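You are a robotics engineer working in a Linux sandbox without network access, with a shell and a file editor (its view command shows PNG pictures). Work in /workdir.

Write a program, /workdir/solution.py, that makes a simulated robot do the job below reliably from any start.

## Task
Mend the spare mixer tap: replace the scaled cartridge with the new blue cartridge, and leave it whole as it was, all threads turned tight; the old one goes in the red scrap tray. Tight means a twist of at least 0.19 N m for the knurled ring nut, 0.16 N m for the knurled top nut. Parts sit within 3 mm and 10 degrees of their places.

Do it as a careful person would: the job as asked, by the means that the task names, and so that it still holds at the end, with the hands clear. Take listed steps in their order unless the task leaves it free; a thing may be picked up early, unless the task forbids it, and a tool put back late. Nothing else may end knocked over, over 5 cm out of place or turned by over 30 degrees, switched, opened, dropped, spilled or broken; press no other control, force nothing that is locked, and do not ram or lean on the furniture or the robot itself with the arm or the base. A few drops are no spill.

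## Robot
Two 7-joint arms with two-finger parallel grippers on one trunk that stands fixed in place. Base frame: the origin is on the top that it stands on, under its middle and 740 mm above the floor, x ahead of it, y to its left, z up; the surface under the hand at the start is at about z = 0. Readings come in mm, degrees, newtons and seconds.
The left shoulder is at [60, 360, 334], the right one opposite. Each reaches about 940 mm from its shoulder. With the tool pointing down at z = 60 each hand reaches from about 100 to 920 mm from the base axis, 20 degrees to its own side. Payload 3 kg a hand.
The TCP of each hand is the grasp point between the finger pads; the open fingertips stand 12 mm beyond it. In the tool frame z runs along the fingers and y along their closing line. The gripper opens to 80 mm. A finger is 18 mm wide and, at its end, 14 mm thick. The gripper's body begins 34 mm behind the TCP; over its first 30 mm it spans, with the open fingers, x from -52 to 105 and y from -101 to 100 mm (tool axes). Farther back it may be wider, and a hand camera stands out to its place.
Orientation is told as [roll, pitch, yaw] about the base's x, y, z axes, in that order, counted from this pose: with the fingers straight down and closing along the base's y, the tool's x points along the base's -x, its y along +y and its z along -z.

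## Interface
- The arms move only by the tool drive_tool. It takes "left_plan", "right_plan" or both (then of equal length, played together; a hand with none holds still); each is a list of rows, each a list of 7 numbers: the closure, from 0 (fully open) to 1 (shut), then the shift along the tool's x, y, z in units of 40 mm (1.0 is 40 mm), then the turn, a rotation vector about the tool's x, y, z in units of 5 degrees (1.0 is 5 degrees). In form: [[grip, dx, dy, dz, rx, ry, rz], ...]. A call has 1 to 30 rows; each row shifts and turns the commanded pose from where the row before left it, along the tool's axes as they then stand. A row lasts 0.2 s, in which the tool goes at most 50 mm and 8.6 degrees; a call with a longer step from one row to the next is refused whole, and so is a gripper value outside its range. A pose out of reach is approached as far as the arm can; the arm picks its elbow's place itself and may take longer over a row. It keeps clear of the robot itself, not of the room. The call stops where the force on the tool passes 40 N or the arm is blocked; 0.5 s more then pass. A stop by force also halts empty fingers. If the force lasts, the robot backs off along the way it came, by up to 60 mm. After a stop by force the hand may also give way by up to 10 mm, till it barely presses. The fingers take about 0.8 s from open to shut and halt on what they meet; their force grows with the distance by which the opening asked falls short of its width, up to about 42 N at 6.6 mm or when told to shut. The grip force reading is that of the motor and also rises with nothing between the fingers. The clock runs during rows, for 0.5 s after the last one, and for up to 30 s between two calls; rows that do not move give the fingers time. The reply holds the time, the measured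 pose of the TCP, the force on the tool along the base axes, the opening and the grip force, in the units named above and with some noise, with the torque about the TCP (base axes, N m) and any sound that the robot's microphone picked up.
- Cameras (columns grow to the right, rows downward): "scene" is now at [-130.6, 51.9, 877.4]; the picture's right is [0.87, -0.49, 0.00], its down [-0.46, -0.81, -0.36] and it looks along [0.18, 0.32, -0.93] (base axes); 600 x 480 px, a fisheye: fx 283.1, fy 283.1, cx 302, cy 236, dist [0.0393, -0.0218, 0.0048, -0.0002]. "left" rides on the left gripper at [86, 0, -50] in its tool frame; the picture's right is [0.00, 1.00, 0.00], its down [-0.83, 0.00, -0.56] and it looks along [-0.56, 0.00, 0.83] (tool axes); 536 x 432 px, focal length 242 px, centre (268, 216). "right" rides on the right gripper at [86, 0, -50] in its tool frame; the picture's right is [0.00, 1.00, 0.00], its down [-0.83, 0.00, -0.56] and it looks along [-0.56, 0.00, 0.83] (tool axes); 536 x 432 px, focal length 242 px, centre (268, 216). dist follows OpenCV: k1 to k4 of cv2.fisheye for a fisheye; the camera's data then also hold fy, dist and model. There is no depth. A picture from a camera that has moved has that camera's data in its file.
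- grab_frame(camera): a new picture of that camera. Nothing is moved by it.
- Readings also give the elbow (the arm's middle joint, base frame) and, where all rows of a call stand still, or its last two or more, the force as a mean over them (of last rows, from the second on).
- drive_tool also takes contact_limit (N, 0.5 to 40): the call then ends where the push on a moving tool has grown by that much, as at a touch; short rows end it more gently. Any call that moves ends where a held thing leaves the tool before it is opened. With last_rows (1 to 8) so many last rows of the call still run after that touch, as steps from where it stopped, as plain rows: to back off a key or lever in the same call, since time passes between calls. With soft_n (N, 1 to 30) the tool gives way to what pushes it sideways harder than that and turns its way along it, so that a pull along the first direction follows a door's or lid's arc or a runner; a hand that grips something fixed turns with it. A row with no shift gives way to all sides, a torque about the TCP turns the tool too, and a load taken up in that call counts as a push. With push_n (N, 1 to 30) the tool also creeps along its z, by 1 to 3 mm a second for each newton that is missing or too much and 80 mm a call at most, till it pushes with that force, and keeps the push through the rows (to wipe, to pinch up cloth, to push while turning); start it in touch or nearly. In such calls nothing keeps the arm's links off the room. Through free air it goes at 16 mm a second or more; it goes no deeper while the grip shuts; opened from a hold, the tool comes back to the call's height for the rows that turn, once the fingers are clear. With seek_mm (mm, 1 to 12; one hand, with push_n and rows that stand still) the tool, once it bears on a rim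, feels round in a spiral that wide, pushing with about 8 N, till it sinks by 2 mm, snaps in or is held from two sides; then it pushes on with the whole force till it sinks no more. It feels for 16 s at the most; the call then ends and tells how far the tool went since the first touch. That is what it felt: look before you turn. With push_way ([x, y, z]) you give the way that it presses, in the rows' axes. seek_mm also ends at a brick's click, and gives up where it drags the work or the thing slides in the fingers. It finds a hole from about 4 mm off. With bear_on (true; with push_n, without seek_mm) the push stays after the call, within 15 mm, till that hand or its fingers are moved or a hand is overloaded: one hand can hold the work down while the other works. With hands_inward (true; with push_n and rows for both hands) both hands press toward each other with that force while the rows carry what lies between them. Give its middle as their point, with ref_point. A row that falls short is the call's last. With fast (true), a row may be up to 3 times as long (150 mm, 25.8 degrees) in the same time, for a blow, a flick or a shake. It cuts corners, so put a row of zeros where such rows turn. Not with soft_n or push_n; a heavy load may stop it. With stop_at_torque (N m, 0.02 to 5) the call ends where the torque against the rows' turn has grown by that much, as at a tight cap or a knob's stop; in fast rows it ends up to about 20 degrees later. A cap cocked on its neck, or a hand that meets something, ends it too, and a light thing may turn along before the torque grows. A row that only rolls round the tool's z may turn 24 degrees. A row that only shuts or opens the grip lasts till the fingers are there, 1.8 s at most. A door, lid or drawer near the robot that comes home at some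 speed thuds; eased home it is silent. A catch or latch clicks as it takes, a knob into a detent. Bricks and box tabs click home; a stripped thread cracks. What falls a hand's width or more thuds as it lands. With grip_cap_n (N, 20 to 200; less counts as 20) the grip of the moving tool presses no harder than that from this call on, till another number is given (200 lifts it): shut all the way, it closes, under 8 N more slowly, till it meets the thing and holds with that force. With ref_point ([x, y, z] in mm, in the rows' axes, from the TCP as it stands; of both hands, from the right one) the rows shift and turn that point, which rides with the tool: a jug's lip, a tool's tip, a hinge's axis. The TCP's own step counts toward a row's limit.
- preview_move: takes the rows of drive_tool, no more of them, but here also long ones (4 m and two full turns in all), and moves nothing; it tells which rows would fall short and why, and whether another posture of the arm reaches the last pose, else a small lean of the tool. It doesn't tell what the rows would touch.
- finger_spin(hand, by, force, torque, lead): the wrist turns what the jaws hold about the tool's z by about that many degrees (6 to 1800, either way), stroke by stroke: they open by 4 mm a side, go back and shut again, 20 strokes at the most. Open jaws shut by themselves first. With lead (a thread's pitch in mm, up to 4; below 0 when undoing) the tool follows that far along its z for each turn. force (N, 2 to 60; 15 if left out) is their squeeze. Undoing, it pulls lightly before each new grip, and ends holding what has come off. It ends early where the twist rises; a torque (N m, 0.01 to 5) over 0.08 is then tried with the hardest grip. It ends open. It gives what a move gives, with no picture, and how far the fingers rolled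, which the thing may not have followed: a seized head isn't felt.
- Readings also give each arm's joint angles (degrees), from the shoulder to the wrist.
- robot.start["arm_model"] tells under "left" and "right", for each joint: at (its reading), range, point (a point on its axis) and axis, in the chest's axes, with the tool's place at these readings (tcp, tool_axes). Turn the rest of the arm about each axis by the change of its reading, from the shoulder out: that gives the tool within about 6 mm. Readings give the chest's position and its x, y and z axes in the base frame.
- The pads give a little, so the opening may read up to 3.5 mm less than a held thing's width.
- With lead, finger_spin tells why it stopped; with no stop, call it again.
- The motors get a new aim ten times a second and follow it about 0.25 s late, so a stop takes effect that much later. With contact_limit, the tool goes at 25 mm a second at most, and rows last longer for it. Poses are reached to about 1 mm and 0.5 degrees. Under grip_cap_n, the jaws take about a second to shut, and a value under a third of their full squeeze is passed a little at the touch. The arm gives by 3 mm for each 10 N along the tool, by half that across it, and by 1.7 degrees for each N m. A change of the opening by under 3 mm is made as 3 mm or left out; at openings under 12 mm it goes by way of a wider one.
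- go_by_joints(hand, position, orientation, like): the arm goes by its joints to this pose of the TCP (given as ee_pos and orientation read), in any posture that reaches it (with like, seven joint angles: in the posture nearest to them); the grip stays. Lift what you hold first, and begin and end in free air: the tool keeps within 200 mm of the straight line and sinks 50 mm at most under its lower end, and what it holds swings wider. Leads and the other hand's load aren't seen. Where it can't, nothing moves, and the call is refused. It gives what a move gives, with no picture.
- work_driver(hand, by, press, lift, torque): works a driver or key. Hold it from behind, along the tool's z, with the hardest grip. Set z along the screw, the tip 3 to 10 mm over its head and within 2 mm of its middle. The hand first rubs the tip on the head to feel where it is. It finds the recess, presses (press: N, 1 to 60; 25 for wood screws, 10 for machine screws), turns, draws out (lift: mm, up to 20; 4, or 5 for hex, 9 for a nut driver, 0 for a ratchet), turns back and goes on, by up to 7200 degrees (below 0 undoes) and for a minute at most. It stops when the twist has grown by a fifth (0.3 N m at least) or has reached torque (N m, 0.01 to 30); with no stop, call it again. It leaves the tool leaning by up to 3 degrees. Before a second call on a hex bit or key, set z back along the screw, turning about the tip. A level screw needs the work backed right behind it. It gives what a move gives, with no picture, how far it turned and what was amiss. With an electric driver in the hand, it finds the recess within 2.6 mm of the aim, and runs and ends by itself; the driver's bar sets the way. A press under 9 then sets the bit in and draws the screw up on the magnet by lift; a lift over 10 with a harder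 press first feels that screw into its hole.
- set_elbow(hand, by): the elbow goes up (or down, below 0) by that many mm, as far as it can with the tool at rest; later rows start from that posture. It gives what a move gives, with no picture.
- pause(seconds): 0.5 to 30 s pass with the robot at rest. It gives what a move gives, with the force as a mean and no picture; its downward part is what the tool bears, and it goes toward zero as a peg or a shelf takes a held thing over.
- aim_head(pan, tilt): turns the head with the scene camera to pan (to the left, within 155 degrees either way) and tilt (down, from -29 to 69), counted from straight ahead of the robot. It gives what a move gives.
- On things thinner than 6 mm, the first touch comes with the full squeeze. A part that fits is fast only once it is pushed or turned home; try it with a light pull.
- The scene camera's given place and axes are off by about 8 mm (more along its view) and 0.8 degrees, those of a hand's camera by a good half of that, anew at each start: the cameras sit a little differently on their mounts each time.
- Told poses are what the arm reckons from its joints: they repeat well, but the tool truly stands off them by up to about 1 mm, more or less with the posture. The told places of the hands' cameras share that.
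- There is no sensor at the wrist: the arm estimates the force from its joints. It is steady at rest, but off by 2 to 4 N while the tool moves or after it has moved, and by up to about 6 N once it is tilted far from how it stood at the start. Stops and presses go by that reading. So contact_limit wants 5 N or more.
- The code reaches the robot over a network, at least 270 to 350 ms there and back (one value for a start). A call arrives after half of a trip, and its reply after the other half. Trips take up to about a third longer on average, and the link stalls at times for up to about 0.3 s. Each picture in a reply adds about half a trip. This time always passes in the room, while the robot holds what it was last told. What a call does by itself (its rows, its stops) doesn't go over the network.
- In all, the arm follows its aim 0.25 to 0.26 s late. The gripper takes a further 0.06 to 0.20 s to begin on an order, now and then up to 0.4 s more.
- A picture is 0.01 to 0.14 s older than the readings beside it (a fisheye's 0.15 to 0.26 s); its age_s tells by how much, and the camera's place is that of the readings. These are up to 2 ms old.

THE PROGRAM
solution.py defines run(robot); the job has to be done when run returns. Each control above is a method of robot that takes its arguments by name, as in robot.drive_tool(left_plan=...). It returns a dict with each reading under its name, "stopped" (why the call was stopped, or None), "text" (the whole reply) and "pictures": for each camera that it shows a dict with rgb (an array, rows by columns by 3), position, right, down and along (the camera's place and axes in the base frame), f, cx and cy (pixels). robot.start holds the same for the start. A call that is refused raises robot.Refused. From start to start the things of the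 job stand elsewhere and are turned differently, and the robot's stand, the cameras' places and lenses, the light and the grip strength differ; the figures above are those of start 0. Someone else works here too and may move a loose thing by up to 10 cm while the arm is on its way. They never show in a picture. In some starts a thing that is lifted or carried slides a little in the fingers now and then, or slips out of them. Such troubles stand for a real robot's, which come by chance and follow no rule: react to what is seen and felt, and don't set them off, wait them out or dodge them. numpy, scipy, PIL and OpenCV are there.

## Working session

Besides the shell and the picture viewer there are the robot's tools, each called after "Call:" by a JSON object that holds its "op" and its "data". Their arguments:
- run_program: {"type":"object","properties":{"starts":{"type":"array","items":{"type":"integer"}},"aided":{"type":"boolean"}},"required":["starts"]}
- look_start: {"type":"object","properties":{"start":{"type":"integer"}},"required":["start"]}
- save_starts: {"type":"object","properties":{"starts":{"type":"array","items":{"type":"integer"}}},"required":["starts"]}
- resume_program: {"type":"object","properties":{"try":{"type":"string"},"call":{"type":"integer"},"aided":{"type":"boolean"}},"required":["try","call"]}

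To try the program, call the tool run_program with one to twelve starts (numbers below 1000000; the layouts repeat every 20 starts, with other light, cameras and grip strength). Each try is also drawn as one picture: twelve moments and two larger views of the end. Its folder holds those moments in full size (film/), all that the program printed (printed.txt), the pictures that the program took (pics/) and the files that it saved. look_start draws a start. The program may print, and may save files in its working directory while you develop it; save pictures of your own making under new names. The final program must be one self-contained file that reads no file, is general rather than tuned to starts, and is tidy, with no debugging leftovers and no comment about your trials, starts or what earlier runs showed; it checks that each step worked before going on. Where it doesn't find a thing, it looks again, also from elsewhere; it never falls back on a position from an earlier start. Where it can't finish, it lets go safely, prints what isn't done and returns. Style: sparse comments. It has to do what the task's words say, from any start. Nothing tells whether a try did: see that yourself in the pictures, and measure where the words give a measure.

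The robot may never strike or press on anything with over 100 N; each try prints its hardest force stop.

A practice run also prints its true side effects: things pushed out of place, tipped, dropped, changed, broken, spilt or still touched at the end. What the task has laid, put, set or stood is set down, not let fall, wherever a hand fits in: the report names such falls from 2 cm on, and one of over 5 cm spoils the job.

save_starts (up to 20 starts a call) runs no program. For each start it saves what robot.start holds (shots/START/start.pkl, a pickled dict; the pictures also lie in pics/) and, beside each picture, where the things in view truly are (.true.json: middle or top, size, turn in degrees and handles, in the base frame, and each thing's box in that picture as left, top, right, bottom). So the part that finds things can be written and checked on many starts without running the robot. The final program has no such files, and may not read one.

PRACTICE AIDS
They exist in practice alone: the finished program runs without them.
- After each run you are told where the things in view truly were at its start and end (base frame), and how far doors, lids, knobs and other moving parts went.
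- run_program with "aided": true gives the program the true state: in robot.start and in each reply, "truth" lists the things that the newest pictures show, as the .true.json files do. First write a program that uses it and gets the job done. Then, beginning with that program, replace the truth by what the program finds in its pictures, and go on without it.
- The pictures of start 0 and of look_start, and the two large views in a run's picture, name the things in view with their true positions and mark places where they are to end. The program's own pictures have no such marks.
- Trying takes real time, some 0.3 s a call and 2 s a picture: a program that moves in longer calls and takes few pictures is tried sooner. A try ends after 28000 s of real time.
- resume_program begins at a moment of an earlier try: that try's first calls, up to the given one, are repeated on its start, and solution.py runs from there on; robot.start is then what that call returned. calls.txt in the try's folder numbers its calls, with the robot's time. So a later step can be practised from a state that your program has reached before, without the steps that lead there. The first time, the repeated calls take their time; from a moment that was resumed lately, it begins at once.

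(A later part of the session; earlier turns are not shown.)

Call:
{"op": "run_program", "data": {"starts": [170,180,173,183,184,185,186,187,188,189,190,193], "aided": true}}

```text
start 170: the program ran to its end; ended at 1019 s after 578 calls; force stops 0; side effects: none; picture: runs/047_start170/film.png
truly, at the start (base frame, mm): blue cartridge middle [199.0, 222.0, 36.0], turned -51.0 degrees; loose chrome lever middle [232.0, 135.0, 125.0], turned -90.0 degrees; chrome dome middle [232.0, 95.0, 103.0], turned -90.0 degrees; knurled top nut middle [232.0, 95.0, 141.0], turned -90.0 degrees; mend scrap top [232.0, 335.0, 4.0], turned -90.0 degrees; vent tube middle [412.0, -43.0, 51.0], turned 90.0 degrees; vent tube middle [412.0, -105.0, 51.0], turned 90.0 degrees; vent tube middle [412.0, -167.0, 51.0], turned 90.0 degrees; green baby bottle middle [307.0, -50.0, 55.0], turned -70.0 degrees; vent stand middle [412.0, -105.0, 23.0], turned -90.0 degrees; tap leaflet middle [580.0, 278.0, 133.0], turned -89.0 degrees; yellow baby bottle middle [307.0, -133.0, 55.0], turned -50.0 degrees
truly, at the end (base frame, mm): loose chrome lever middle [232.0, 134.0, 125.0], turned -90.0 degrees; chrome dome middle [232.0, 95.0, 103.0], turned -90.0 degrees; knurled top nut middle [232.0, 95.0, 141.0], turned 124.0 degrees; scaled cartridge middle [230.0, 319.0, 40.0], turned -23.0 degrees; mend scrap top [232.0, 335.0, 4.0], turned -90.0 degrees; red scrap tray middle [232.0, 335.0, 13.0], turned -90.0 degrees; tap leaflet middle [580.0, 278.0, 133.0], turned -89.0 degrees; pan support middle [297.0, 650.0, 22.0], turned -70.0 degrees; coffee pot ring middle [122.0, 660.0, 6.0], turned 90.0 degrees
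The tap is mended.

start 180: the program ran to its end; ended at 841 s after 501 calls; force stops 0; side effects: none; picture: runs/047_start180/film.png
truly, at the start (base frame, mm): blue cartridge middle [309.0, 180.0, 36.0], turned 177.0 degrees; loose chrome lever middle [232.0, 35.0, 125.0], turned -90.0 degrees; chrome dome middle [232.0, -5.0, 103.0], turned -90.0 degrees; knurled top nut middle [232.0, -5.0, 141.0], turned -90.0 degrees; mend scrap top [88.0, 142.0, 4.0], turned 17.0 degrees; vent tube middle [412.0, -143.0, 51.0], turned 90.0 degrees; vent tube middle [412.0, -205.0, 51.0], turned 90.0 degrees; tap leaflet middle [520.0, 120.0, 133.0], turned -94.0 degrees; vent tube middle [412.0, -267.0, 51.0], turned 90.0 degrees; vent stand middle [412.0, -205.0, 23.0], turned -90.0 degrees; green baby bottle middle [307.0, -150.0, 55.0], turned -70.0 degrees; yellow baby bottle middle [307.0, -233.0, 55.0], turned -50.0 degrees; baby bottle leaflet middle [581.0, -455.0, 133.0], turned -90.0 degrees
truly, at the end (base frame, mm): loose chrome lever middle [231.0, 34.0, 125.0], turned -90.0 degrees; chrome dome middle [232.0, -5.0, 103.0], turned -91.0 degrees; knurled top nut middle [232.0, -5.0, 141.0], turned 126.0 degrees; scaled cartridge middle [90.0, 139.0, 40.0], turned -50.0 degrees; mend scrap top [88.0, 142.0, 4.0], turned 17.0 degrees; red scrap tray middle [88.0, 142.0, 13.0], turned 17.0 degrees; yellow hood middle [197.0, -143.0, 23.0], turned 90.0 degrees; tap leaflet middle [520.0, 120.0, 133.0], turned -94.0 degrees
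The tap is mended.

start 173: the program ran to its end; ended at 1039 s after 668 calls; force stops 0; side effects: none; picture: runs/047_start173/film.png
truly, at the start (base frame, mm): loose chrome lever middle [282.0, 385.0, 125.0], turned -90.0 degrees; chrome dome middle [282.0, 345.0, 103.0], turned -90.0 degrees; knurled top nut middle [282.0, 345.0, 141.0], turned -90.0 degrees; mend scrap top [282.0, 585.0, 4.0], turned -90.0 degrees; tap leaflet middle [512.0, 494.0, 133.0], turned -75.0 degrees; vent tube middle [462.0, 83.0, 51.0], turned 90.0 degrees; baby bottle leaflet middle [631.0, -105.0, 133.0], turned -90.0 degrees; vent tube middle [462.0, 145.0, 51.0], turned 90.0 degrees; vent tube middle [462.0, 207.0, 51.0], turned 90.0 degrees; vent stand middle [462.0, 145.0, 23.0], turned -90.0 degrees; yellow baby bottle middle [357.0, 117.0, 55.0], turned -50.0 degrees; red scrap tray middle [282.0, 585.0, 13.0], turned -90.0 degrees; green baby bottle middle [357.0, 200.0, 55.0], turned -70.0 degrees; bottle holder middle [357.0, -105.0, 16.0], turned -90.0 degrees
truly, at the end (base frame, mm): loose chrome lever middle [282.0, 384.0, 125.0], turned -91.0 degrees; chrome dome middle [282.0, 345.0, 103.0], turned -89.0 degrees; knurled top nut middle [282.0, 345.0, 141.0], turned 127.0 degrees; scaled cartridge middle [284.0, 587.0, 40.0], turned 53.0 degrees; red scrap tray middle [282.0, 585.0, 13.0], turned -90.0 degrees; coffee pot ring middle [172.0, 910.0, 6.0], turned 90.0 degrees; pan support middle [347.0, 900.0, 22.0], turned -70.0 degrees; tap leaflet middle [512.0, 494.0, 133.0], turned -75.0 degrees; baby bottle leaflet middle [631.0, -105.0, 133.0], turned -90.0 degrees; pink baby bottle middle [357.0, -330.0, 55.0], turned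 -90.0 degrees; bottle holder middle [357.0, -105.0, 16.0], turned -90.0 degrees; vent tube middle [462.0, 83.0, 51.0], turned 90.0 degrees
The tap is mended.

start 183: the program ran to its end; ended at 1104 s after 669 calls; force stops 0; side effects: mend top on the floor; picture: runs/047_start183/film.png
truly, at the start (base frame, mm): blue cartridge middle [389.0, -26.0, 36.0], turned -111.0 degrees; loose chrome lever middle [282.0, 85.0, 125.0], turned -90.0 degrees; chrome dome middle [282.0, 45.0, 103.0], turned -90.0 degrees; knurled top nut middle [282.0, 45.0, 141.0], turned -90.0 degrees; mend scrap top [282.0, 285.0, 4.0], turned -90.0 degrees; vent tube middle [462.0, -93.0, 51.0], turned 90.0 degrees; vent tube middle [462.0, -155.0, 51.0], turned 90.0 degrees; tap leaflet middle [559.0, 237.0, 133.0], turned -83.0 degrees; vent tube middle [462.0, -217.0, 51.0], turned 90.0 degrees; vent stand middle [462.0, -155.0, 23.0], turned -90.0 degrees; green baby bottle middle [357.0, -100.0, 55.0], turned -70.0 degrees; red scrap tray middle [282.0, 285.0, 13.0], turned -90.0 degrees; yellow baby bottle middle [357.0, -183.0, 55.0], turned -50.0 degrees; pan support middle [347.0, 600.0, 22.0], turned -70.0 degrees
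truly, at the end (base frame, mm): chrome dome middle [282.0, 45.0, 103.0], turned -100.0 degrees; scaled cartridge middle [281.0, 283.0, 40.0], turned -83.0 degrees; yellow hood middle [247.0, -93.0, 23.0], turned 90.0 degrees; red scrap tray middle [282.0, 285.0, 13.0], turned -90.0 degrees; pink collar middle [247.0, -171.0, 10.0], turned 90.0 degrees; teat middle [247.0, -249.0, 19.0], turned 90.0 degrees; yellow baby bottle middle [357.0, -183.0, 55.0], turned -50.0 degrees
Stopped: the top nut was not found. Not done: fitting the top nut; setting the lever straight; seeing the old cartridge into the tray

start 184: the program ran to its end; ended at 1141 s after 690 calls; force stops 0; side effects: none; picture: runs/047_start184/film.png
truly, at the start (base frame, mm): blue cartridge middle [370.0, 187.0, 36.0], turned 107.0 degrees; loose chrome lever middle [282.0, 135.0, 125.0], turned -90.0 degrees; chrome dome middle [282.0, 95.0, 103.0], turned -90.0 degrees; knurled top nut middle [282.0, 95.0, 141.0], turned -90.0 degrees; mend scrap top [198.0, 279.0, 4.0], turned 81.0 degrees; vent tube middle [462.0, -43.0, 51.0], turned 90.0 degrees; vent tube middle [462.0, -105.0, 51.0], turned 90.0 degrees; vent tube middle [462.0, -167.0, 51.0], turned 90.0 degrees; green baby bottle middle [357.0, -50.0, 55.0], turned -70.0 degrees; tap leaflet middle [616.0, 197.0, 133.0], turned -88.0 degrees; vent stand middle [462.0, -105.0, 23.0], turned -90.0 degrees; yellow baby bottle middle [357.0, -133.0, 55.0], turned -50.0 degrees; pan support middle [347.0, 650.0, 22.0], turned -70.0 degrees; yellow hood middle [247.0, -43.0, 23.0], turned 90.0 degrees
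truly, at the end (base frame, mm): blue cartridge middle [281.0, 95.0, 107.0], turned -90.0 degrees; loose chrome lever middle [283.0, 134.0, 125.0], turned -90.0 degrees; knurled ring nut middle [282.0, 95.0, 100.0], turned -120.0 degrees; chrome dome middle [282.0, 95.0, 103.0], turned -90.0 degrees; knurled top nut middle [282.0, 95.0, 141.0], turned 125.0 degrees; scaled cartridge middle [213.0, 276.0, 40.0], turned -30.0 degrees; mend scrap top [198.0, 279.0, 4.0], turned 81.0 degrees; red scrap tray middle [198.0, 279.0, 13.0], turned 81.0 degrees; tap leaflet middle [616.0, 197.0, 133.0], turned -88.0 degrees; pan support middle [347.0, 650.0, 22.0], turned -70.0 degrees; coffee pot ring middle [172.0, 660.0, 6.0], turned 90.0 degrees; yellow hood middle [247.0, -43.0, 23.0], turned 90.0 degrees; green baby bottle middle [357.0, -50.0, 55.0], turned -70.0 degrees
The tap is mended.

start 185: the program ran to its end; ended at 875 s after 513 calls; force stops 0; side effects: none; picture: runs/047_start185/film.png
truly, at the start (base frame, mm): blue cartridge middle [366.0, 163.0, 36.0], turned 161.0 degrees; loose chrome lever middle [282.0, 85.0, 125.0], turned -90.0 degrees; chrome dome middle [282.0, 45.0, 103.0], turned -90.0 degrees; knurled top nut middle [282.0, 45.0, 141.0], turned -90.0 degrees; mend scrap top [217.0, 238.0, 4.0], turned -173.0 degrees; vent tube middle [462.0, -93.0, 51.0], turned 90.0 degrees; vent tube middle [462.0, -155.0, 51.0], turned 90.0 degrees; tap leaflet middle [612.0, 176.0, 133.0], turned -86.0 degrees; green baby bottle middle [357.0, -100.0, 55.0], turned -70.0 degrees; vent tube middle [462.0, -217.0, 51.0], turned 90.0 degrees; vent stand middle [462.0, -155.0, 23.0], turned -90.0 degrees; yellow baby bottle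 middle [357.0, -183.0, 55.0], turned -50.0 degrees; yellow hood middle [247.0, -93.0, 23.0], turned 90.0 degrees
truly, at the end (base frame, mm): loose chrome lever middle [283.0, 84.0, 125.0], turned -91.0 degrees; chrome dome middle [282.0, 45.0, 103.0], turned -90.0 degrees; knurled top nut middle [282.0, 45.0, 141.0], turned 129.0 degrees; scaled cartridge middle [217.0, 234.0, 40.0], turned -48.0 degrees; mend scrap top [217.0, 238.0, 4.0], turned -173.0 degrees; red scrap tray middle [217.0, 238.0, 13.0], turned -173.0 degrees; tap leaflet middle [612.0, 176.0, 133.0], turned -86.0 degrees; pan support middle [347.0, 600.0, 22.0], turned -70.0 degrees; coffee pot ring middle [172.0, 610.0, 6.0], turned 90.0 degrees; yellow hood middle [247.0, -93.0, 23.0], turned 90.0 degrees; green baby bottle middle [357.0, -100.0, 55.0], turned -70.0 degrees
The tap is mended.

start 186: the program ran to its end; ended at 935 s after 546 calls; force stops 0; side effects: none; picture: runs/047_start186/film.png
truly, at the start (base frame, mm): blue cartridge middle [180.0, 105.0, 36.0], turned -81.0 degrees; loose chrome lever middle [282.0, 85.0, 125.0], turned -90.0 degrees; chrome dome middle [282.0, 45.0, 103.0], turned -90.0 degrees; knurled top nut middle [282.0, 45.0, 141.0], turned -90.0 degrees; mend scrap top [282.0, 285.0, 4.0], turned -90.0 degrees; vent tube middle [462.0, -93.0, 51.0], turned 90.0 degrees; tap leaflet middle [613.0, 240.0, 133.0], turned -93.0 degrees; vent tube middle [462.0, -155.0, 51.0], turned 90.0 degrees; vent tube middle [462.0, -217.0, 51.0], turned 90.0 degrees; vent stand middle [462.0, -155.0, 23.0], turned -90.0 degrees; green baby bottle middle [357.0, -100.0, 55.0], turned -70.0 degrees; pan support middle [347.0, 600.0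, 22.0], turned -70.0 degrees; red scrap tray middle [282.0, 285.0, 13.0], turned -90.0 degrees; yellow baby bottle middle [357.0, -183.0, 55.0], turned -50.0 degrees
truly, at the end (base frame, mm): loose chrome lever middle [283.0, 84.0, 125.0], turned -91.0 degrees; chrome dome middle [282.0, 45.0, 103.0], turned -99.0 degrees; knurled top nut middle [282.0, 45.0, 141.0], turned 109.0 degrees; scaled cartridge middle [280.0, 282.0, 40.0], turned -83.0 degrees; mend scrap top [282.0, 285.0, 4.0], turned -90.0 degrees; red scrap tray middle [282.0, 285.0, 13.0], turned -90.0 degrees; tap leaflet middle [613.0, 240.0, 133.0], turned -93.0 degrees; pan support middle [347.0, 600.0, 22.0], turned -70.0 degrees; vent tube middle [462.0, -93.0, 51.0], turned 90.0 degrees; green baby bottle middle [357.0, -100.0, 55.0], turned -70.0 degrees; yellow hood middle [247.0, -93.0, 23.0], turned 90.0 degrees; coffee pot ring middle [172.0, 610.0, 6.0], turned 90.0 degrees
The tap is mended.

start 187: the program ran to its end; ended at 478 s after 247 calls; force stops 0; side effects: none; picture: runs/047_start187/film.png
truly, at the start (base frame, mm): blue cartridge middle [384.0, 281.0, 36.0], turned 162.0 degrees; loose chrome lever middle [282.0, 385.0, 125.0], turned -90.0 degrees; chrome dome middle [282.0, 345.0, 103.0], turned -90.0 degrees; knurled top nut middle [282.0, 345.0, 141.0], turned -90.0 degrees; vent tube middle [462.0, 83.0, 51.0], turned 90.0 degrees; tap leaflet middle [560.0, 505.0, 133.0], turned -81.0 degrees; vent tube middle [462.0, 145.0, 51.0], turned 90.0 degrees; vent tube middle [462.0, 207.0, 51.0], turned 90.0 degrees; yellow baby bottle middle [357.0, 117.0, 55.0], turned -50.0 degrees; baby bottle leaflet middle [631.0, -105.0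, 133.0], turned -90.0 degrees; vent stand middle [462.0, 145.0, 23.0], turned -90.0 degrees; green baby bottle middle [357.0, 200.0, 55.0], turned -70.0 degrees; bottle holder middle [357.0, -105.0, 16.0], turned -90.0 degrees; green hood middle [247.0, -27.0, 23.0], turned 90.0 degrees; teat middle [247.0, 51.0, 19.0], turned 90.0 degrees
truly, at the end (base frame, mm): blue cartridge middle [384.0, 281.0, 36.0], turned 162.0 degrees; loose chrome lever middle [151.0, 179.0, 8.0], turned 1.0 degrees; knurled ring nut middle [100.0, 110.0, 8.0], turned 100.0 degrees; chrome dome middle [160.0, 90.0, 14.0], turned -71.0 degrees; knurled top nut middle [179.0, 250.0, 8.0], turned -86.0 degrees; scaled cartridge middle [281.0, 345.0, 107.0], turned -90.0 degrees; mend scrap top [208.0, 570.0, 4.0], turned 87.0 degrees; yellow hood middle [247.0, 207.0, 23.0], turned 90.0 degrees; green baby bottle middle [357.0, 200.0, 55.0], turned -70.0 degrees; vent tube middle [462.0, 207.0, 51.0], turned 90.0 degrees; yellow baby bottle middle [357.0, 117.0, 55.0], turned -50.0 degrees; pink collar middle [247.0, 129.0, 10.0], turned 90.0 degrees; vent tube middle [462.0, 145.0, 51.0], turned 90.0 degrees; red scrap tray middle [208.0, 570.0, 13.0], turned 87.0 degrees; vent stand middle [462.0, 145.0, 23.0], turned -90.0 degrees; tap leaflet middle [560.0, 505.0, 133.0], turned -81.0 degrees
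Stopped: the arm did not get where it was sent. Not done: taking out the old cartridge; standing dropped parts up; fitting the new cartridge; fitting the ring nut; fitting the dome; fitting the lever; fitting the top nut; setting the lever straight; seeing the old cartridge into the tray

start 188: the program ran to its end; ended at 2105 s after 981 calls; force stops 0; side effects: none; picture: runs/047_start188/film.png
truly, at the start (base frame, mm): blue cartridge middle [103.0, 178.0, 36.0], turned -69.0 degrees; loose chrome lever middle [232.0, 85.0, 125.0], turned -90.0 degrees; chrome dome middle [232.0, 45.0, 103.0], turned -90.0 degrees; knurled top nut middle [232.0, 45.0, 141.0], turned -90.0 degrees; mend scrap top [232.0, 285.0, 4.0], turned -90.0 degrees; vent tube middle [412.0, -93.0, 51.0], turned 90.0 degrees; tap leaflet middle [472.0, 177.0, 133.0], turned -103.0 degrees; vent tube middle [412.0, -155.0, 51.0], turned 90.0 degrees; vent tube middle [412.0, -217.0, 51.0], turned 90.0 degrees; pan support middle [297.0, 600.0, 22.0], turned -70.0 degrees; red scrap tray middle [232.0, 285.0, 13.0], turned -90.0 degrees
truly, at the end (base frame, mm): loose chrome lever middle [233.0, 84.0, 125.0], turned -90.0 degrees; chrome dome middle [232.0, 45.0, 103.0], turned -90.0 degrees; knurled top nut middle [232.0, 45.0, 141.0], turned 134.0 degrees; scaled cartridge middle [229.0, 282.0, 40.0], turned -45.0 degrees; mend scrap top [232.0, 285.0, 4.0], turned -90.0 degrees; red scrap tray middle [232.0, 285.0, 13.0], turned -90.0 degrees; tap leaflet middle [472.0, 177.0, 133.0], turned -103.0 degrees; pan support middle [297.0, 600.0, 22.0], turned -70.0 degrees; coffee pot ring middle [122.0, 610.0, 6.0], turned 90.0 degrees
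The tap is mended.

start 189: the program ran to its end; ended at 876 s after 511 calls; force stops 0; side effects: none; picture: runs/047_start189/film.png
truly, at the start (base frame, mm): blue cartridge middle [140.0, 72.0, 36.0], turned -87.0 degrees; loose chrome lever middle [282.0, 85.0, 125.0], turned -90.0 degrees; chrome dome middle [282.0, 45.0, 103.0], turned -90.0 degrees; knurled top nut middle [282.0, 45.0, 141.0], turned -90.0 degrees; mend scrap top [282.0, 285.0, 4.0], turned -90.0 degrees; tap leaflet middle [567.0, 177.0, 133.0], turned -105.0 degrees; pan support middle [347.0, 600.0, 22.0], turned -70.0 degrees; vent tube middle [462.0, -93.0, 51.0], turned 90.0 degrees; vent tube middle [462.0, -155.0, 51.0], turned 90.0 degrees; vent tube middle [462.0, -217.0, 51.0], turned 90.0 degrees; red scrap tray middle [282.0, 285.0, 13.0], turned -90.0 degrees; vent stand middle [462.0, -155.0, 23.0], turned -90.0 degrees; green baby bottle middle [357.0, -100.0, 55.0], turned -70.0 degrees
truly, at the end (base frame, mm): loose chrome lever middle [282.0, 84.0, 125.0], turned -90.0 degrees; chrome dome middle [282.0, 45.0, 103.0], turned -90.0 degrees; knurled top nut middle [282.0, 45.0, 141.0], turned 126.0 degrees; scaled cartridge middle [280.0, 282.0, 40.0], turned -82.0 degrees; mend scrap top [282.0, 285.0, 4.0], turned -90.0 degrees; red scrap tray middle [282.0, 285.0, 13.0], turned -90.0 degrees; tap leaflet middle [567.0, 177.0, 133.0], turned -105.0 degrees; pan support middle [347.0, 600.0, 22.0], turned -70.0 degrees; vent tube middle [462.0, -93.0, 51.0], turned 90.0 degrees; green baby bottle middle [357.0, -100.0, 55.0], turned -70.0 degrees; yellow hood middle [247.0, -93.0, 23.0], turned 90.0 degrees; coffee pot ring middle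 [172.0, 610.0, 6.0], turned 90.0 degrees
The tap is mended.

start 190: the program ran to its end; ended at 956 s after 567 calls; force stops 0; side effects: none; picture: runs/047_start190/film.png
truly, at the start (base frame, mm): blue cartridge middle [199.0, 222.0, 36.0], turned -51.0 degrees; loose chrome lever middle [232.0, 135.0, 125.0], turned -90.0 degrees; chrome dome middle [232.0, 95.0, 103.0], turned -90.0 degrees; knurled top nut middle [232.0, 95.0, 141.0], turned -90.0 degrees; mend scrap top [232.0, 335.0, 4.0], turned -90.0 degrees; vent tube middle [412.0, -43.0, 51.0], turned 90.0 degrees; vent tube middle [412.0, -105.0, 51.0], turned 90.0 degrees; vent tube middle [412.0, -167.0, 51.0], turned 90.0 degrees; green baby bottle middle [307.0, -50.0, 55.0], turned -70.0 degrees; vent stand middle [412.0, -105.0, 23.0], turned -90.0 degrees; pan support middle [297.0, 650.0, 22.0], turned -70.0 degrees; yellow baby bottle middle [307.0, -133.0, 55.0], turned -50.0 degrees; tap leaflet middle [580.0, 278.0, 133.0], turned -89.0 degrees
truly, at the end (base frame, mm): loose chrome lever middle [232.0, 134.0, 125.0], turned -91.0 degrees; chrome dome middle [232.0, 95.0, 103.0], turned -90.0 degrees; knurled top nut middle [232.0, 95.0, 141.0], turned 127.0 degrees; scaled cartridge middle [232.0, 317.0, 40.0], turned 45.0 degrees; mend scrap top [232.0, 335.0, 4.0], turned -90.0 degrees; red scrap tray middle [232.0, 335.0, 13.0], turned -90.0 degrees; tap leaflet middle [580.0, 278.0, 133.0], turned -89.0 degrees; pan support middle [297.0, 650.0, 22.0], turned -70.0 degrees; coffee pot ring middle [122.0, 660.0, 6.0], turned 90.0 degrees
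The tap is mended.

start 193: the program ran to its end; ended at 1011 s after 559 calls; force stops 0; side effects: none; picture: runs/047_start193/film.png
truly, at the start (base frame, mm): loose chrome lever middle [282.0, 385.0, 125.0], turned -90.0 degrees; chrome dome middle [282.0, 345.0, 103.0], turned -90.0 degrees; knurled top nut middle [282.0, 345.0, 141.0], turned -90.0 degrees; mend scrap top [282.0, 585.0, 4.0], turned -90.0 degrees; vent tube middle [462.0, 83.0, 51.0], turned 90.0 degrees; vent tube middle [462.0, 145.0, 51.0], turned 90.0 degrees; vent tube middle [462.0, 207.0, 51.0], turned 90.0 degrees; tap leaflet middle [512.0, 494.0, 133.0], turned -75.0 degrees; vent stand middle [462.0, 145.0, 23.0], turned -90.0 degrees; baby bottle leaflet middle [631.0, -105.0, 133.0], turned -90.0 degrees; yellow baby bottle middle [357.0, 117.0, 55.0], turned -50.0 degrees; green baby bottle middle [357.0, 200.0, 55.0], turned -70.0 degrees; red scrap tray middle [282.0, 585.0, 13.0], turned -90.0 degrees; bottle holder middle [357.0, -105.0, 16.0], turned -90.0 degrees; teat middle [247.0, 51.0, 19.0], turned 90.0 degrees; green hood middle [247.0, -27.0, 23.0], turned 90.0 degrees
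truly, at the end (base frame, mm): loose chrome lever middle [282.0, 384.0, 125.0], turned -90.0 degrees; chrome dome middle [282.0, 345.0, 103.0], turned -89.0 degrees; knurled top nut middle [282.0, 345.0, 141.0], turned 129.0 degrees; scaled cartridge middle [281.0, 588.0, 40.0], turned 56.0 degrees; mend scrap top [282.0, 585.0, 4.0], turned -90.0 degrees; red scrap tray middle [282.0, 585.0, 13.0], turned -90.0 degrees; coffee pot ring middle [172.0, 910.0, 6.0], turned 90.0 degrees; pan support middle [347.0, 900.0, 22.0], turned -70.0 degrees; tap leaflet middle [512.0, 494.0, 133.0], turned -75.0 degrees; baby bottle leaflet middle [631.0, -105.0, 133.0], turned -90.0 degrees; pink baby bottle middle [357.0, -330.0, 55.0], turned -90.0 degrees; bottle holder middle [357.0, -105.0, 16.0], turned -90.0 degrees; vent tube middle [462.0, 83.0, 51.0], turned 90.0 degrees
The tap is mended.
```

```bash
cd /workdir && cp -r src old/src_c10b && ls && wc -l src/*.py
```

```text
__pycache__
b.sh
ba.py
base.py
cov.pkl
cov_drop.pkl
drops.py
e1.py
e10.py
e11.py
e12.py
e13.py
e14.py
e15.py
e2.py
e3.py
e4.py
e5.py
e6.py
e7.py
e8.py
e9.py
ed.py
geo.npy
hm.py
jl.py
lg.py
men
mk.sh
mont.py
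mounts.pkl
nts.py
off.py
old
pics
runs
shots
show.sh
sim.py
solution.py
src
start0
t1.py
t10.py
t11.py
t12.py
t13.py
t14.py
t15.py
t16.py
t17.py
t18.py
t19.py
t2.py
t20.py
t21.py
t22.py
t23.py
t24.py
t25.py
t26.py
t27.py
t28.py
t29.py
t3.py
t30.py
t31.py
t32.py
t33.py
t34.py
t35.py
t36.py
t37.py
t38.py
t39.py
t4.py
t40.py
t41.py
t42.py
t5.py
t6.py
t7.py
t8.py
t9.py
tab.py
v
     8 src/dev0.py
    38 src/dev1.py
    39 src/dev2.py
   293 src/p1_arm.py
    97 src/p2_view.py
   271 src/p3_find.py
   124 src/p4_bench.py
   108 src/p5_parts.py
  1031 src/p6_job.py
    38 src/x1.py
    38 src/x10.py
    32 src/x11.py
    24 src/x12.py
    21 src/x13.py
    25 src/x2.py
     9 src/x3.py
    10 src/x4.py
    51 src/x5.py
    42 src/x6.py
    34 src/x7.py
    35 src/x8.py
    38 src/x9.py
  2406 total
```

```bash
cd /workdir && cat src/p1_arm.py
```

```text
"""Mend the mixer tap: take it apart, swap the cartridge, and screw it together again."""
from collections import namedtuple
from contextlib import suppress
from functools import partial
from itertools import islice, product

import cv2
import numpy as np
from scipy import ndimage
from scipy.signal import fftconvolve
from scipy.spatial import cKDTree
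from scipy.spatial.transform import Rotation

X, Y, Z = np.eye(3)
FLIP = np.diag([-1.0, 1.0, -1.0])


class Failed(Exception):
    """A step that could not be done."""


class Dropped(Failed):
    """The held part has left the fingers."""


def rot(vector):
    """Rotation matrix of a rotation vector in degrees."""
    return cv2.Rodrigues(np.radians(np.asarray(vector, float)))[0]


def rotvec(matrix):
    return Rotation.from_matrix(matrix).as_rotvec(degrees=True)


def tool(yaw, lean=0.0):
    """Tool axes: fingers down, leant about the closing line (camera up), then turned."""
    return rot(Z * yaw) @ rot(Y * lean) @ FLIP


def wrap(angle, period=360.0):
    return (angle + period / 2) % period - period / 2


def bearing(vector):
    return float(np.degrees(np.arctan2(vector[1], vector[0])))


def heading(angle):
    return np.array([np.cos(np.radians(angle)), np.sin(np.radians(angle)), 0.0])


def unit(vector):
    return vector / np.linalg.norm(vector, axis=-1, keepdims=True)


def at(point, z):
    return np.array([point[0], point[1], z], float)


def gap(a, b):
    return float(np.hypot(a[0] - b[0], a[1] - b[1]))


class Arm:
    """One arm: its readings, its commanded pose, its kinematics and its plain moves."""

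    def __init__(self, robot, side):
        self.robot, self.side = robot, side
        model = robot.start["arm_model"][side]
        self.chest = np.array(robot.start["chest position"], float)
        self.model = {key: np.array(model[key], float) for key in ("at", "range", "point", "axis", "tcp", "tool_axes")}
        self.shoulder = self.chest + self.model["point"][0]
        self.sense = np.sign(self.model["axis"][0][2])
        self.read(robot.start)
        self.sync()
        self.closure = 0.0
        self.mount = np.zeros(6)
        self.pair = [self]
        self.load = None

    def read(self, reply):
        def get(name):
            return np.array(reply[f"{self.side}_{name}"], float)
        self.reply = reply
        self.p = get("ee_pos")
        self.R = Rotation.from_euler("xyz", get("orientation"), degrees=True).as_matrix() @ FLIP
        self.force, self.torque, self.q = get("wrist_force"), get("torque"), get("joint angles")
        self.opening = float(get("opening"))
        return reply

    def sync(self):
        self.aim_p, self.aim_R = self.p.copy(), self.R.copy()

    @property
    def yaw(self):
        return bearing(self.aim_R[:, 1]) - 90

    @property
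    def lean(self):
        return float(np.degrees(np.arcsin(np.clip(self.aim_R[2, 0], -1, 1))))

    def chain(self, q):
        R, t, axes, points = np.eye(3), self.chest, [], []
        for axis, point, angle in zip(self.model["axis"], self.model["point"], q - self.model["at"]):
            axes.append(R @ axis)
            points.append(R @ point + t)
            step = rot(axis * angle)
            R, t = R @ step, t + R @ (point - step @ point)
        return R @ self.model["tcp"] + t, R @ self.model["tool_axes"].T, np.array(axes), np.array(points)

    def outline(self):
        """Points along the arm from its foot to its forearm."""
        joints = self.chain(self.q)[3]
        ends = [at(self.shoulder, 40), joints[1], joints[2], joints[3], joints[4]]
        return np.concatenate([np.linspace(a, b, 8) for a, b in zip(ends, ends[1:])])

    def forearm(self, p, R):
        """Points under the bulging end of the forearm, with the tool at one place or at each of many."""
        side = unit(np.cross(unit((p - self.shoulder) * [1, 1, 0]) - Z, R[:, 2]))
        ahead = np.cross(R[:, 2], side)
        middle = p - R[:, 2] * 210 - ahead * 88
        points = [middle + side * y + ahead * x - Z * z for y in (-70, -20, 30, 80, 130) for x, z in ((-50, 35), (0, 58), (50, 35))]
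        return np.stack(points + [middle + side * y + ahead * 130 - Z * 45 for y in (-50, 0, 80)], -2)

    def cramped(self, p):
        """How much the arm lacks of easy room by the mast and the other shoulder, with the tool at one place or at each of many."""
        toward = unit((p - self.shoulder) * [1, 1, 0])
        beside = np.cross(Z, toward)
        mast = (130 - np.abs(beside @ self.shoulder)) * (toward @ self.shoulder < 0)
        shoulder = 90 - np.linalg.norm((p - toward * 88 + beside * 130 - self.shoulder * [1, -1, 1])[..., :2], axis=-1)
        return np.maximum(np.maximum(mast, 3 * shoulder), 0)

    def posture(self, p, yaw, lean=0.0, care=1.0):
        """Joint angles with the elbow up for a pose, or None where it is out of reach; care scales the margins."""
        azimuth, goal = bearing(p - self.shoulder), tool(yaw, lean)
        if gap(p - goal[:, 2] * 210, self.shoulder) > 825 - 15 * care:
            return None
        return self.solve(p, goal, azimuth, wrap(azimuth - yaw), care)

    def solve(self, p, goal, azimuth, twist, care):
        q = np.array([azimuth * self.sense, 15, 0, 110, 0, 55, twist * self.sense])
        free = [0, 1, 3, 4, 5, 6]
        for _ in range(30):
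            tcp, R, axes, points = self.chain(q)
            error = np.r_[(p - tcp) / 300, cv2.Rodrigues(goal @ R.T)[0].ravel()]
            if np.abs(error).max() < 2e-3:
                low, high = self.model["range"].T
                q[6] = wrap(q[6] - (low[6] + high[6]) / 2) + (low[6] + high[6]) / 2
                room = np.minimum(q - low, high - q) - care * np.array([6, 4, 0, 1.5, 6, 6, 20])
                return q if room.min() > 0 and q[3] > 25 + 10 * care else None
            J = np.c_[np.cross(axes, tcp - points) / 300, axes][free].T
            q[free] += np.clip(np.degrees(np.linalg.solve(J.T @ J + 1e-4 * np.eye(6), J.T @ error)), -25, 25)
        return None

    def check_load(self):
        part = self.load
        if part and self.opening < part.width / 2:
            part.pose, part.fallen, self.load = np.r_[at(self.p, 0), 0], True, None
            self.drive(self.still(2))
            if self.opening > 3:
                # The jaws have caught it by a thinner piece: let go only where it stands.
                self.feel(at(self.p, 20), 3, 7)
                self.open(part.width + 14)
            raise Dropped(f"the {part.name} slipped out of the fingers")

    def drive(self, rows, **options):
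        """Play rows; false where the robot stopped on the way."""
        for first in range(0, len(rows), 30):
            batch = [[float(v) for v in row] for row in rows[first:first + 30]]
            self.read(self.robot.drive_tool(**{f"{self.side}_plan": batch}, **options))
            for row in batch:
                self.aim_p = self.aim_p + self.aim_R @ row[1:4] * 40
                self.aim_R = self.aim_R @ rot(np.array(row[4:]) * 5)
            if self.reply["stopped"] or "push_n" in options or np.linalg.norm(self.aim_p - self.p) > 8:
                self.sync()
            self.check_load()
            if self.reply["stopped"]:
                return False
        return True

    def rows(self, poses, step=45.0):
        """Rows that lead from the commanded pose through the given ones."""
        p, R, rows = self.aim_p, self.aim_R, []
        for goal_p, goal_R in poses:
            turn, shift = rotvec(R.T @ goal_R), goal_p - p
            only_roll = np.linalg.norm(shift) < 1e-3 and np.abs(turn[:2]).max() < 0.05
            if only_roll:
                turn[:2] = shift[:] = 0
            count = int(np.ceil(max(np.linalg.norm(shift) / step, np.linalg.norm(turn) / (23 if only_roll else 8.2)) - 1e-4))
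            for i in range(count):
                rows.append([self.closure, *((R @ rot(turn * i / count)).T @ shift / count / 40), *(turn / count / 5)])
            p, R = goal_p, goal_R
        return rows

    def move(self, p, yaw=None, lean=None, step=45.0, **options):
        R = tool(self.yaw if yaw is None else yaw, self.lean if lean is None else lean)
        return self.drive(self.rows([(np.array(p, float), R)], step), **options)

    def settle(self, p, R, first=()):
        """Go to a pose in free air, by the rows first where given, and work off what the arm lacks of it."""
        for _ in range(3):
            self.drive((first or self.rows([(p, R)])) + self.still(3))
            if np.linalg.norm(self.p - p) < 0.6 and np.linalg.norm(rotvec(self.R.T @ R)) < 0.6:
                break
            self.sync()
            first = ()

    def roll(self, angle, advance=0.0, step=23.0):
        """Rows that turn the tool about its own axis and follow a thread."""
        count = int(abs(angle) / step) + 1
        return [[self.closure, 0, 0, advance / count / 40, 0, 0, angle / count / 5]] * count

    def feel(self, p, step=1.5, limit=6.0):
        """Go gently toward p; true where something was touched on the way."""
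        return not self.move(p, step=step, contact_limit=limit)

    def thrust(self, way, step=45.0, **options):
        """Go so far along the fingers; false where the robot stopped on the way."""
        return self.drive(self.rows([(self.aim_p + self.aim_R[:, 2] * way, self.aim_R)], step), **options)

    def push(self, rows, force, **options):
        """Play rows while pressing straight down."""
        return self.drive(rows, push_n=force, push_way=(self.aim_R.T @ -Z).tolist(), **options)

    def still(self, count=1):
        return [[self.closure, 0, 0, 0, 0, 0, 0]] * count

    def jaws(self, opening):
        """The row that opens or shuts the fingers."""
        self.closure = float(np.clip(1 - opening / 80, 0, 1))
        return self.still()

    def open(self, opening):
        self.load = None
        self.drive(self.jaws(opening))

    def can(self, poses):
        """Whether the robot expects to get through these poses, clear of itself."""
        p, R, rows = self.aim_p, self.aim_R, []
        for goal_p, goal_R in poses[:-2][::len(poses) // 26 + 1] + poses[-2:]:
            rows.append([self.closure, *map(float, R.T @ (goal_p - p) / 40), *map(float, rotvec(R.T @ goal_R) / 5)])
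            p, R = goal_p, goal_R
        return "fall short" not in self.robot.preview_move(**{f"{self.side}_plan": rows})["text"]

    def take_posture(self, q):
        p, R = self.chain(np.array(q, float))[:2]
        angles = Rotation.from_matrix(R @ FLIP).as_euler("xyz", degrees=True)
        self.read(self.robot.go_by_joints(hand=self.side, position=p.tolist(), orientation=angles.tolist(),
                                          like=[float(v) for v in q]))
        self.sync()
        self.check_load()

    def route(self, p, yaw, lean, turn_at=None):
        """Poses round the shoulder to a goal; the wrist turns at that share of the way, or else all along it."""
        q = self.posture(p, yaw, lean, 0.25)
        if q is None:
            raise Failed("a pose is out of reach")
        first, last = (np.array([bearing(end - self.shoulder), gap(end, self.shoulder), end[2]]) for end in (self.aim_p, p))
        sweep, tip = last[0] - first[0], lean - self.lean
        turn = (self.q[6] - q[6]) * self.sense
        turn += wrap(yaw - self.yaw - sweep - turn)
        count = int(max(gap(self.aim_p, p), abs(np.radians(sweep)) * last[1]) / 40) + 1
        if turn_at is None:
            shares = [(way, way) for way in np.linspace(0, 1, max(count, int(np.hypot(turn + sweep, tip) / 8) + 1) + 1)]
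        else:
            ways, split = np.linspace(0, 1, count + 1), round(turn_at * count)
            turns = np.linspace(0, 1, int(np.hypot(turn, tip) / (22 if abs(lean) + abs(tip) < 1 else 8)) + 2)
            shares = [(way, 0) for way in ways[:split]] + [(ways[split], t) for t in turns] + [(way, 1) for way in ways[split + 1:]]
        poses = []
        for way, turned in shares:
            azimuth, radius, z = first + (last - first) * way
            poses.append((at(self.shoulder + heading(azimuth) * radius, z),
                          tool(self.yaw + sweep * way + turn * turned, self.lean + tip * turned)))
        return poses

    def follow(self, poses):
        """Go through poses, slowly where the elbow has to give way to the robot itself."""
        step = 20 if self.cramped(self.p) or self.cramped(poses[-1][0]) else 49
        return self.drive(self.rows(poses, step)) and np.linalg.norm(self.p - poses[-1][0]) < 4

    def retrace(self, poses):
        """Go back along the poses that the arm has just followed part of the way."""
        off = [np.linalg.norm(p - self.p) + np.linalg.norm(rotvec(self.R.T @ R)) for p, R in poses]
        self.follow(poses[:max(int(np.argmin(off)), 1)][::-1])

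    def swing(self, p, yaw, lean, height):
        """Go to a pose, all the way at this height at least."""
        poses = min(self.route(p, yaw, lean), self.route(p, yaw, lean, 0), key=len)
        return self.follow([(at(q, max(q[2], height)), R) for q, R in poses] + [(p, tool(yaw, lean))])

    def look(self):
        self.drive(self.still())
        return View(self.robot.grab_frame(camera=self.side)["pictures"][self.side], self)
```

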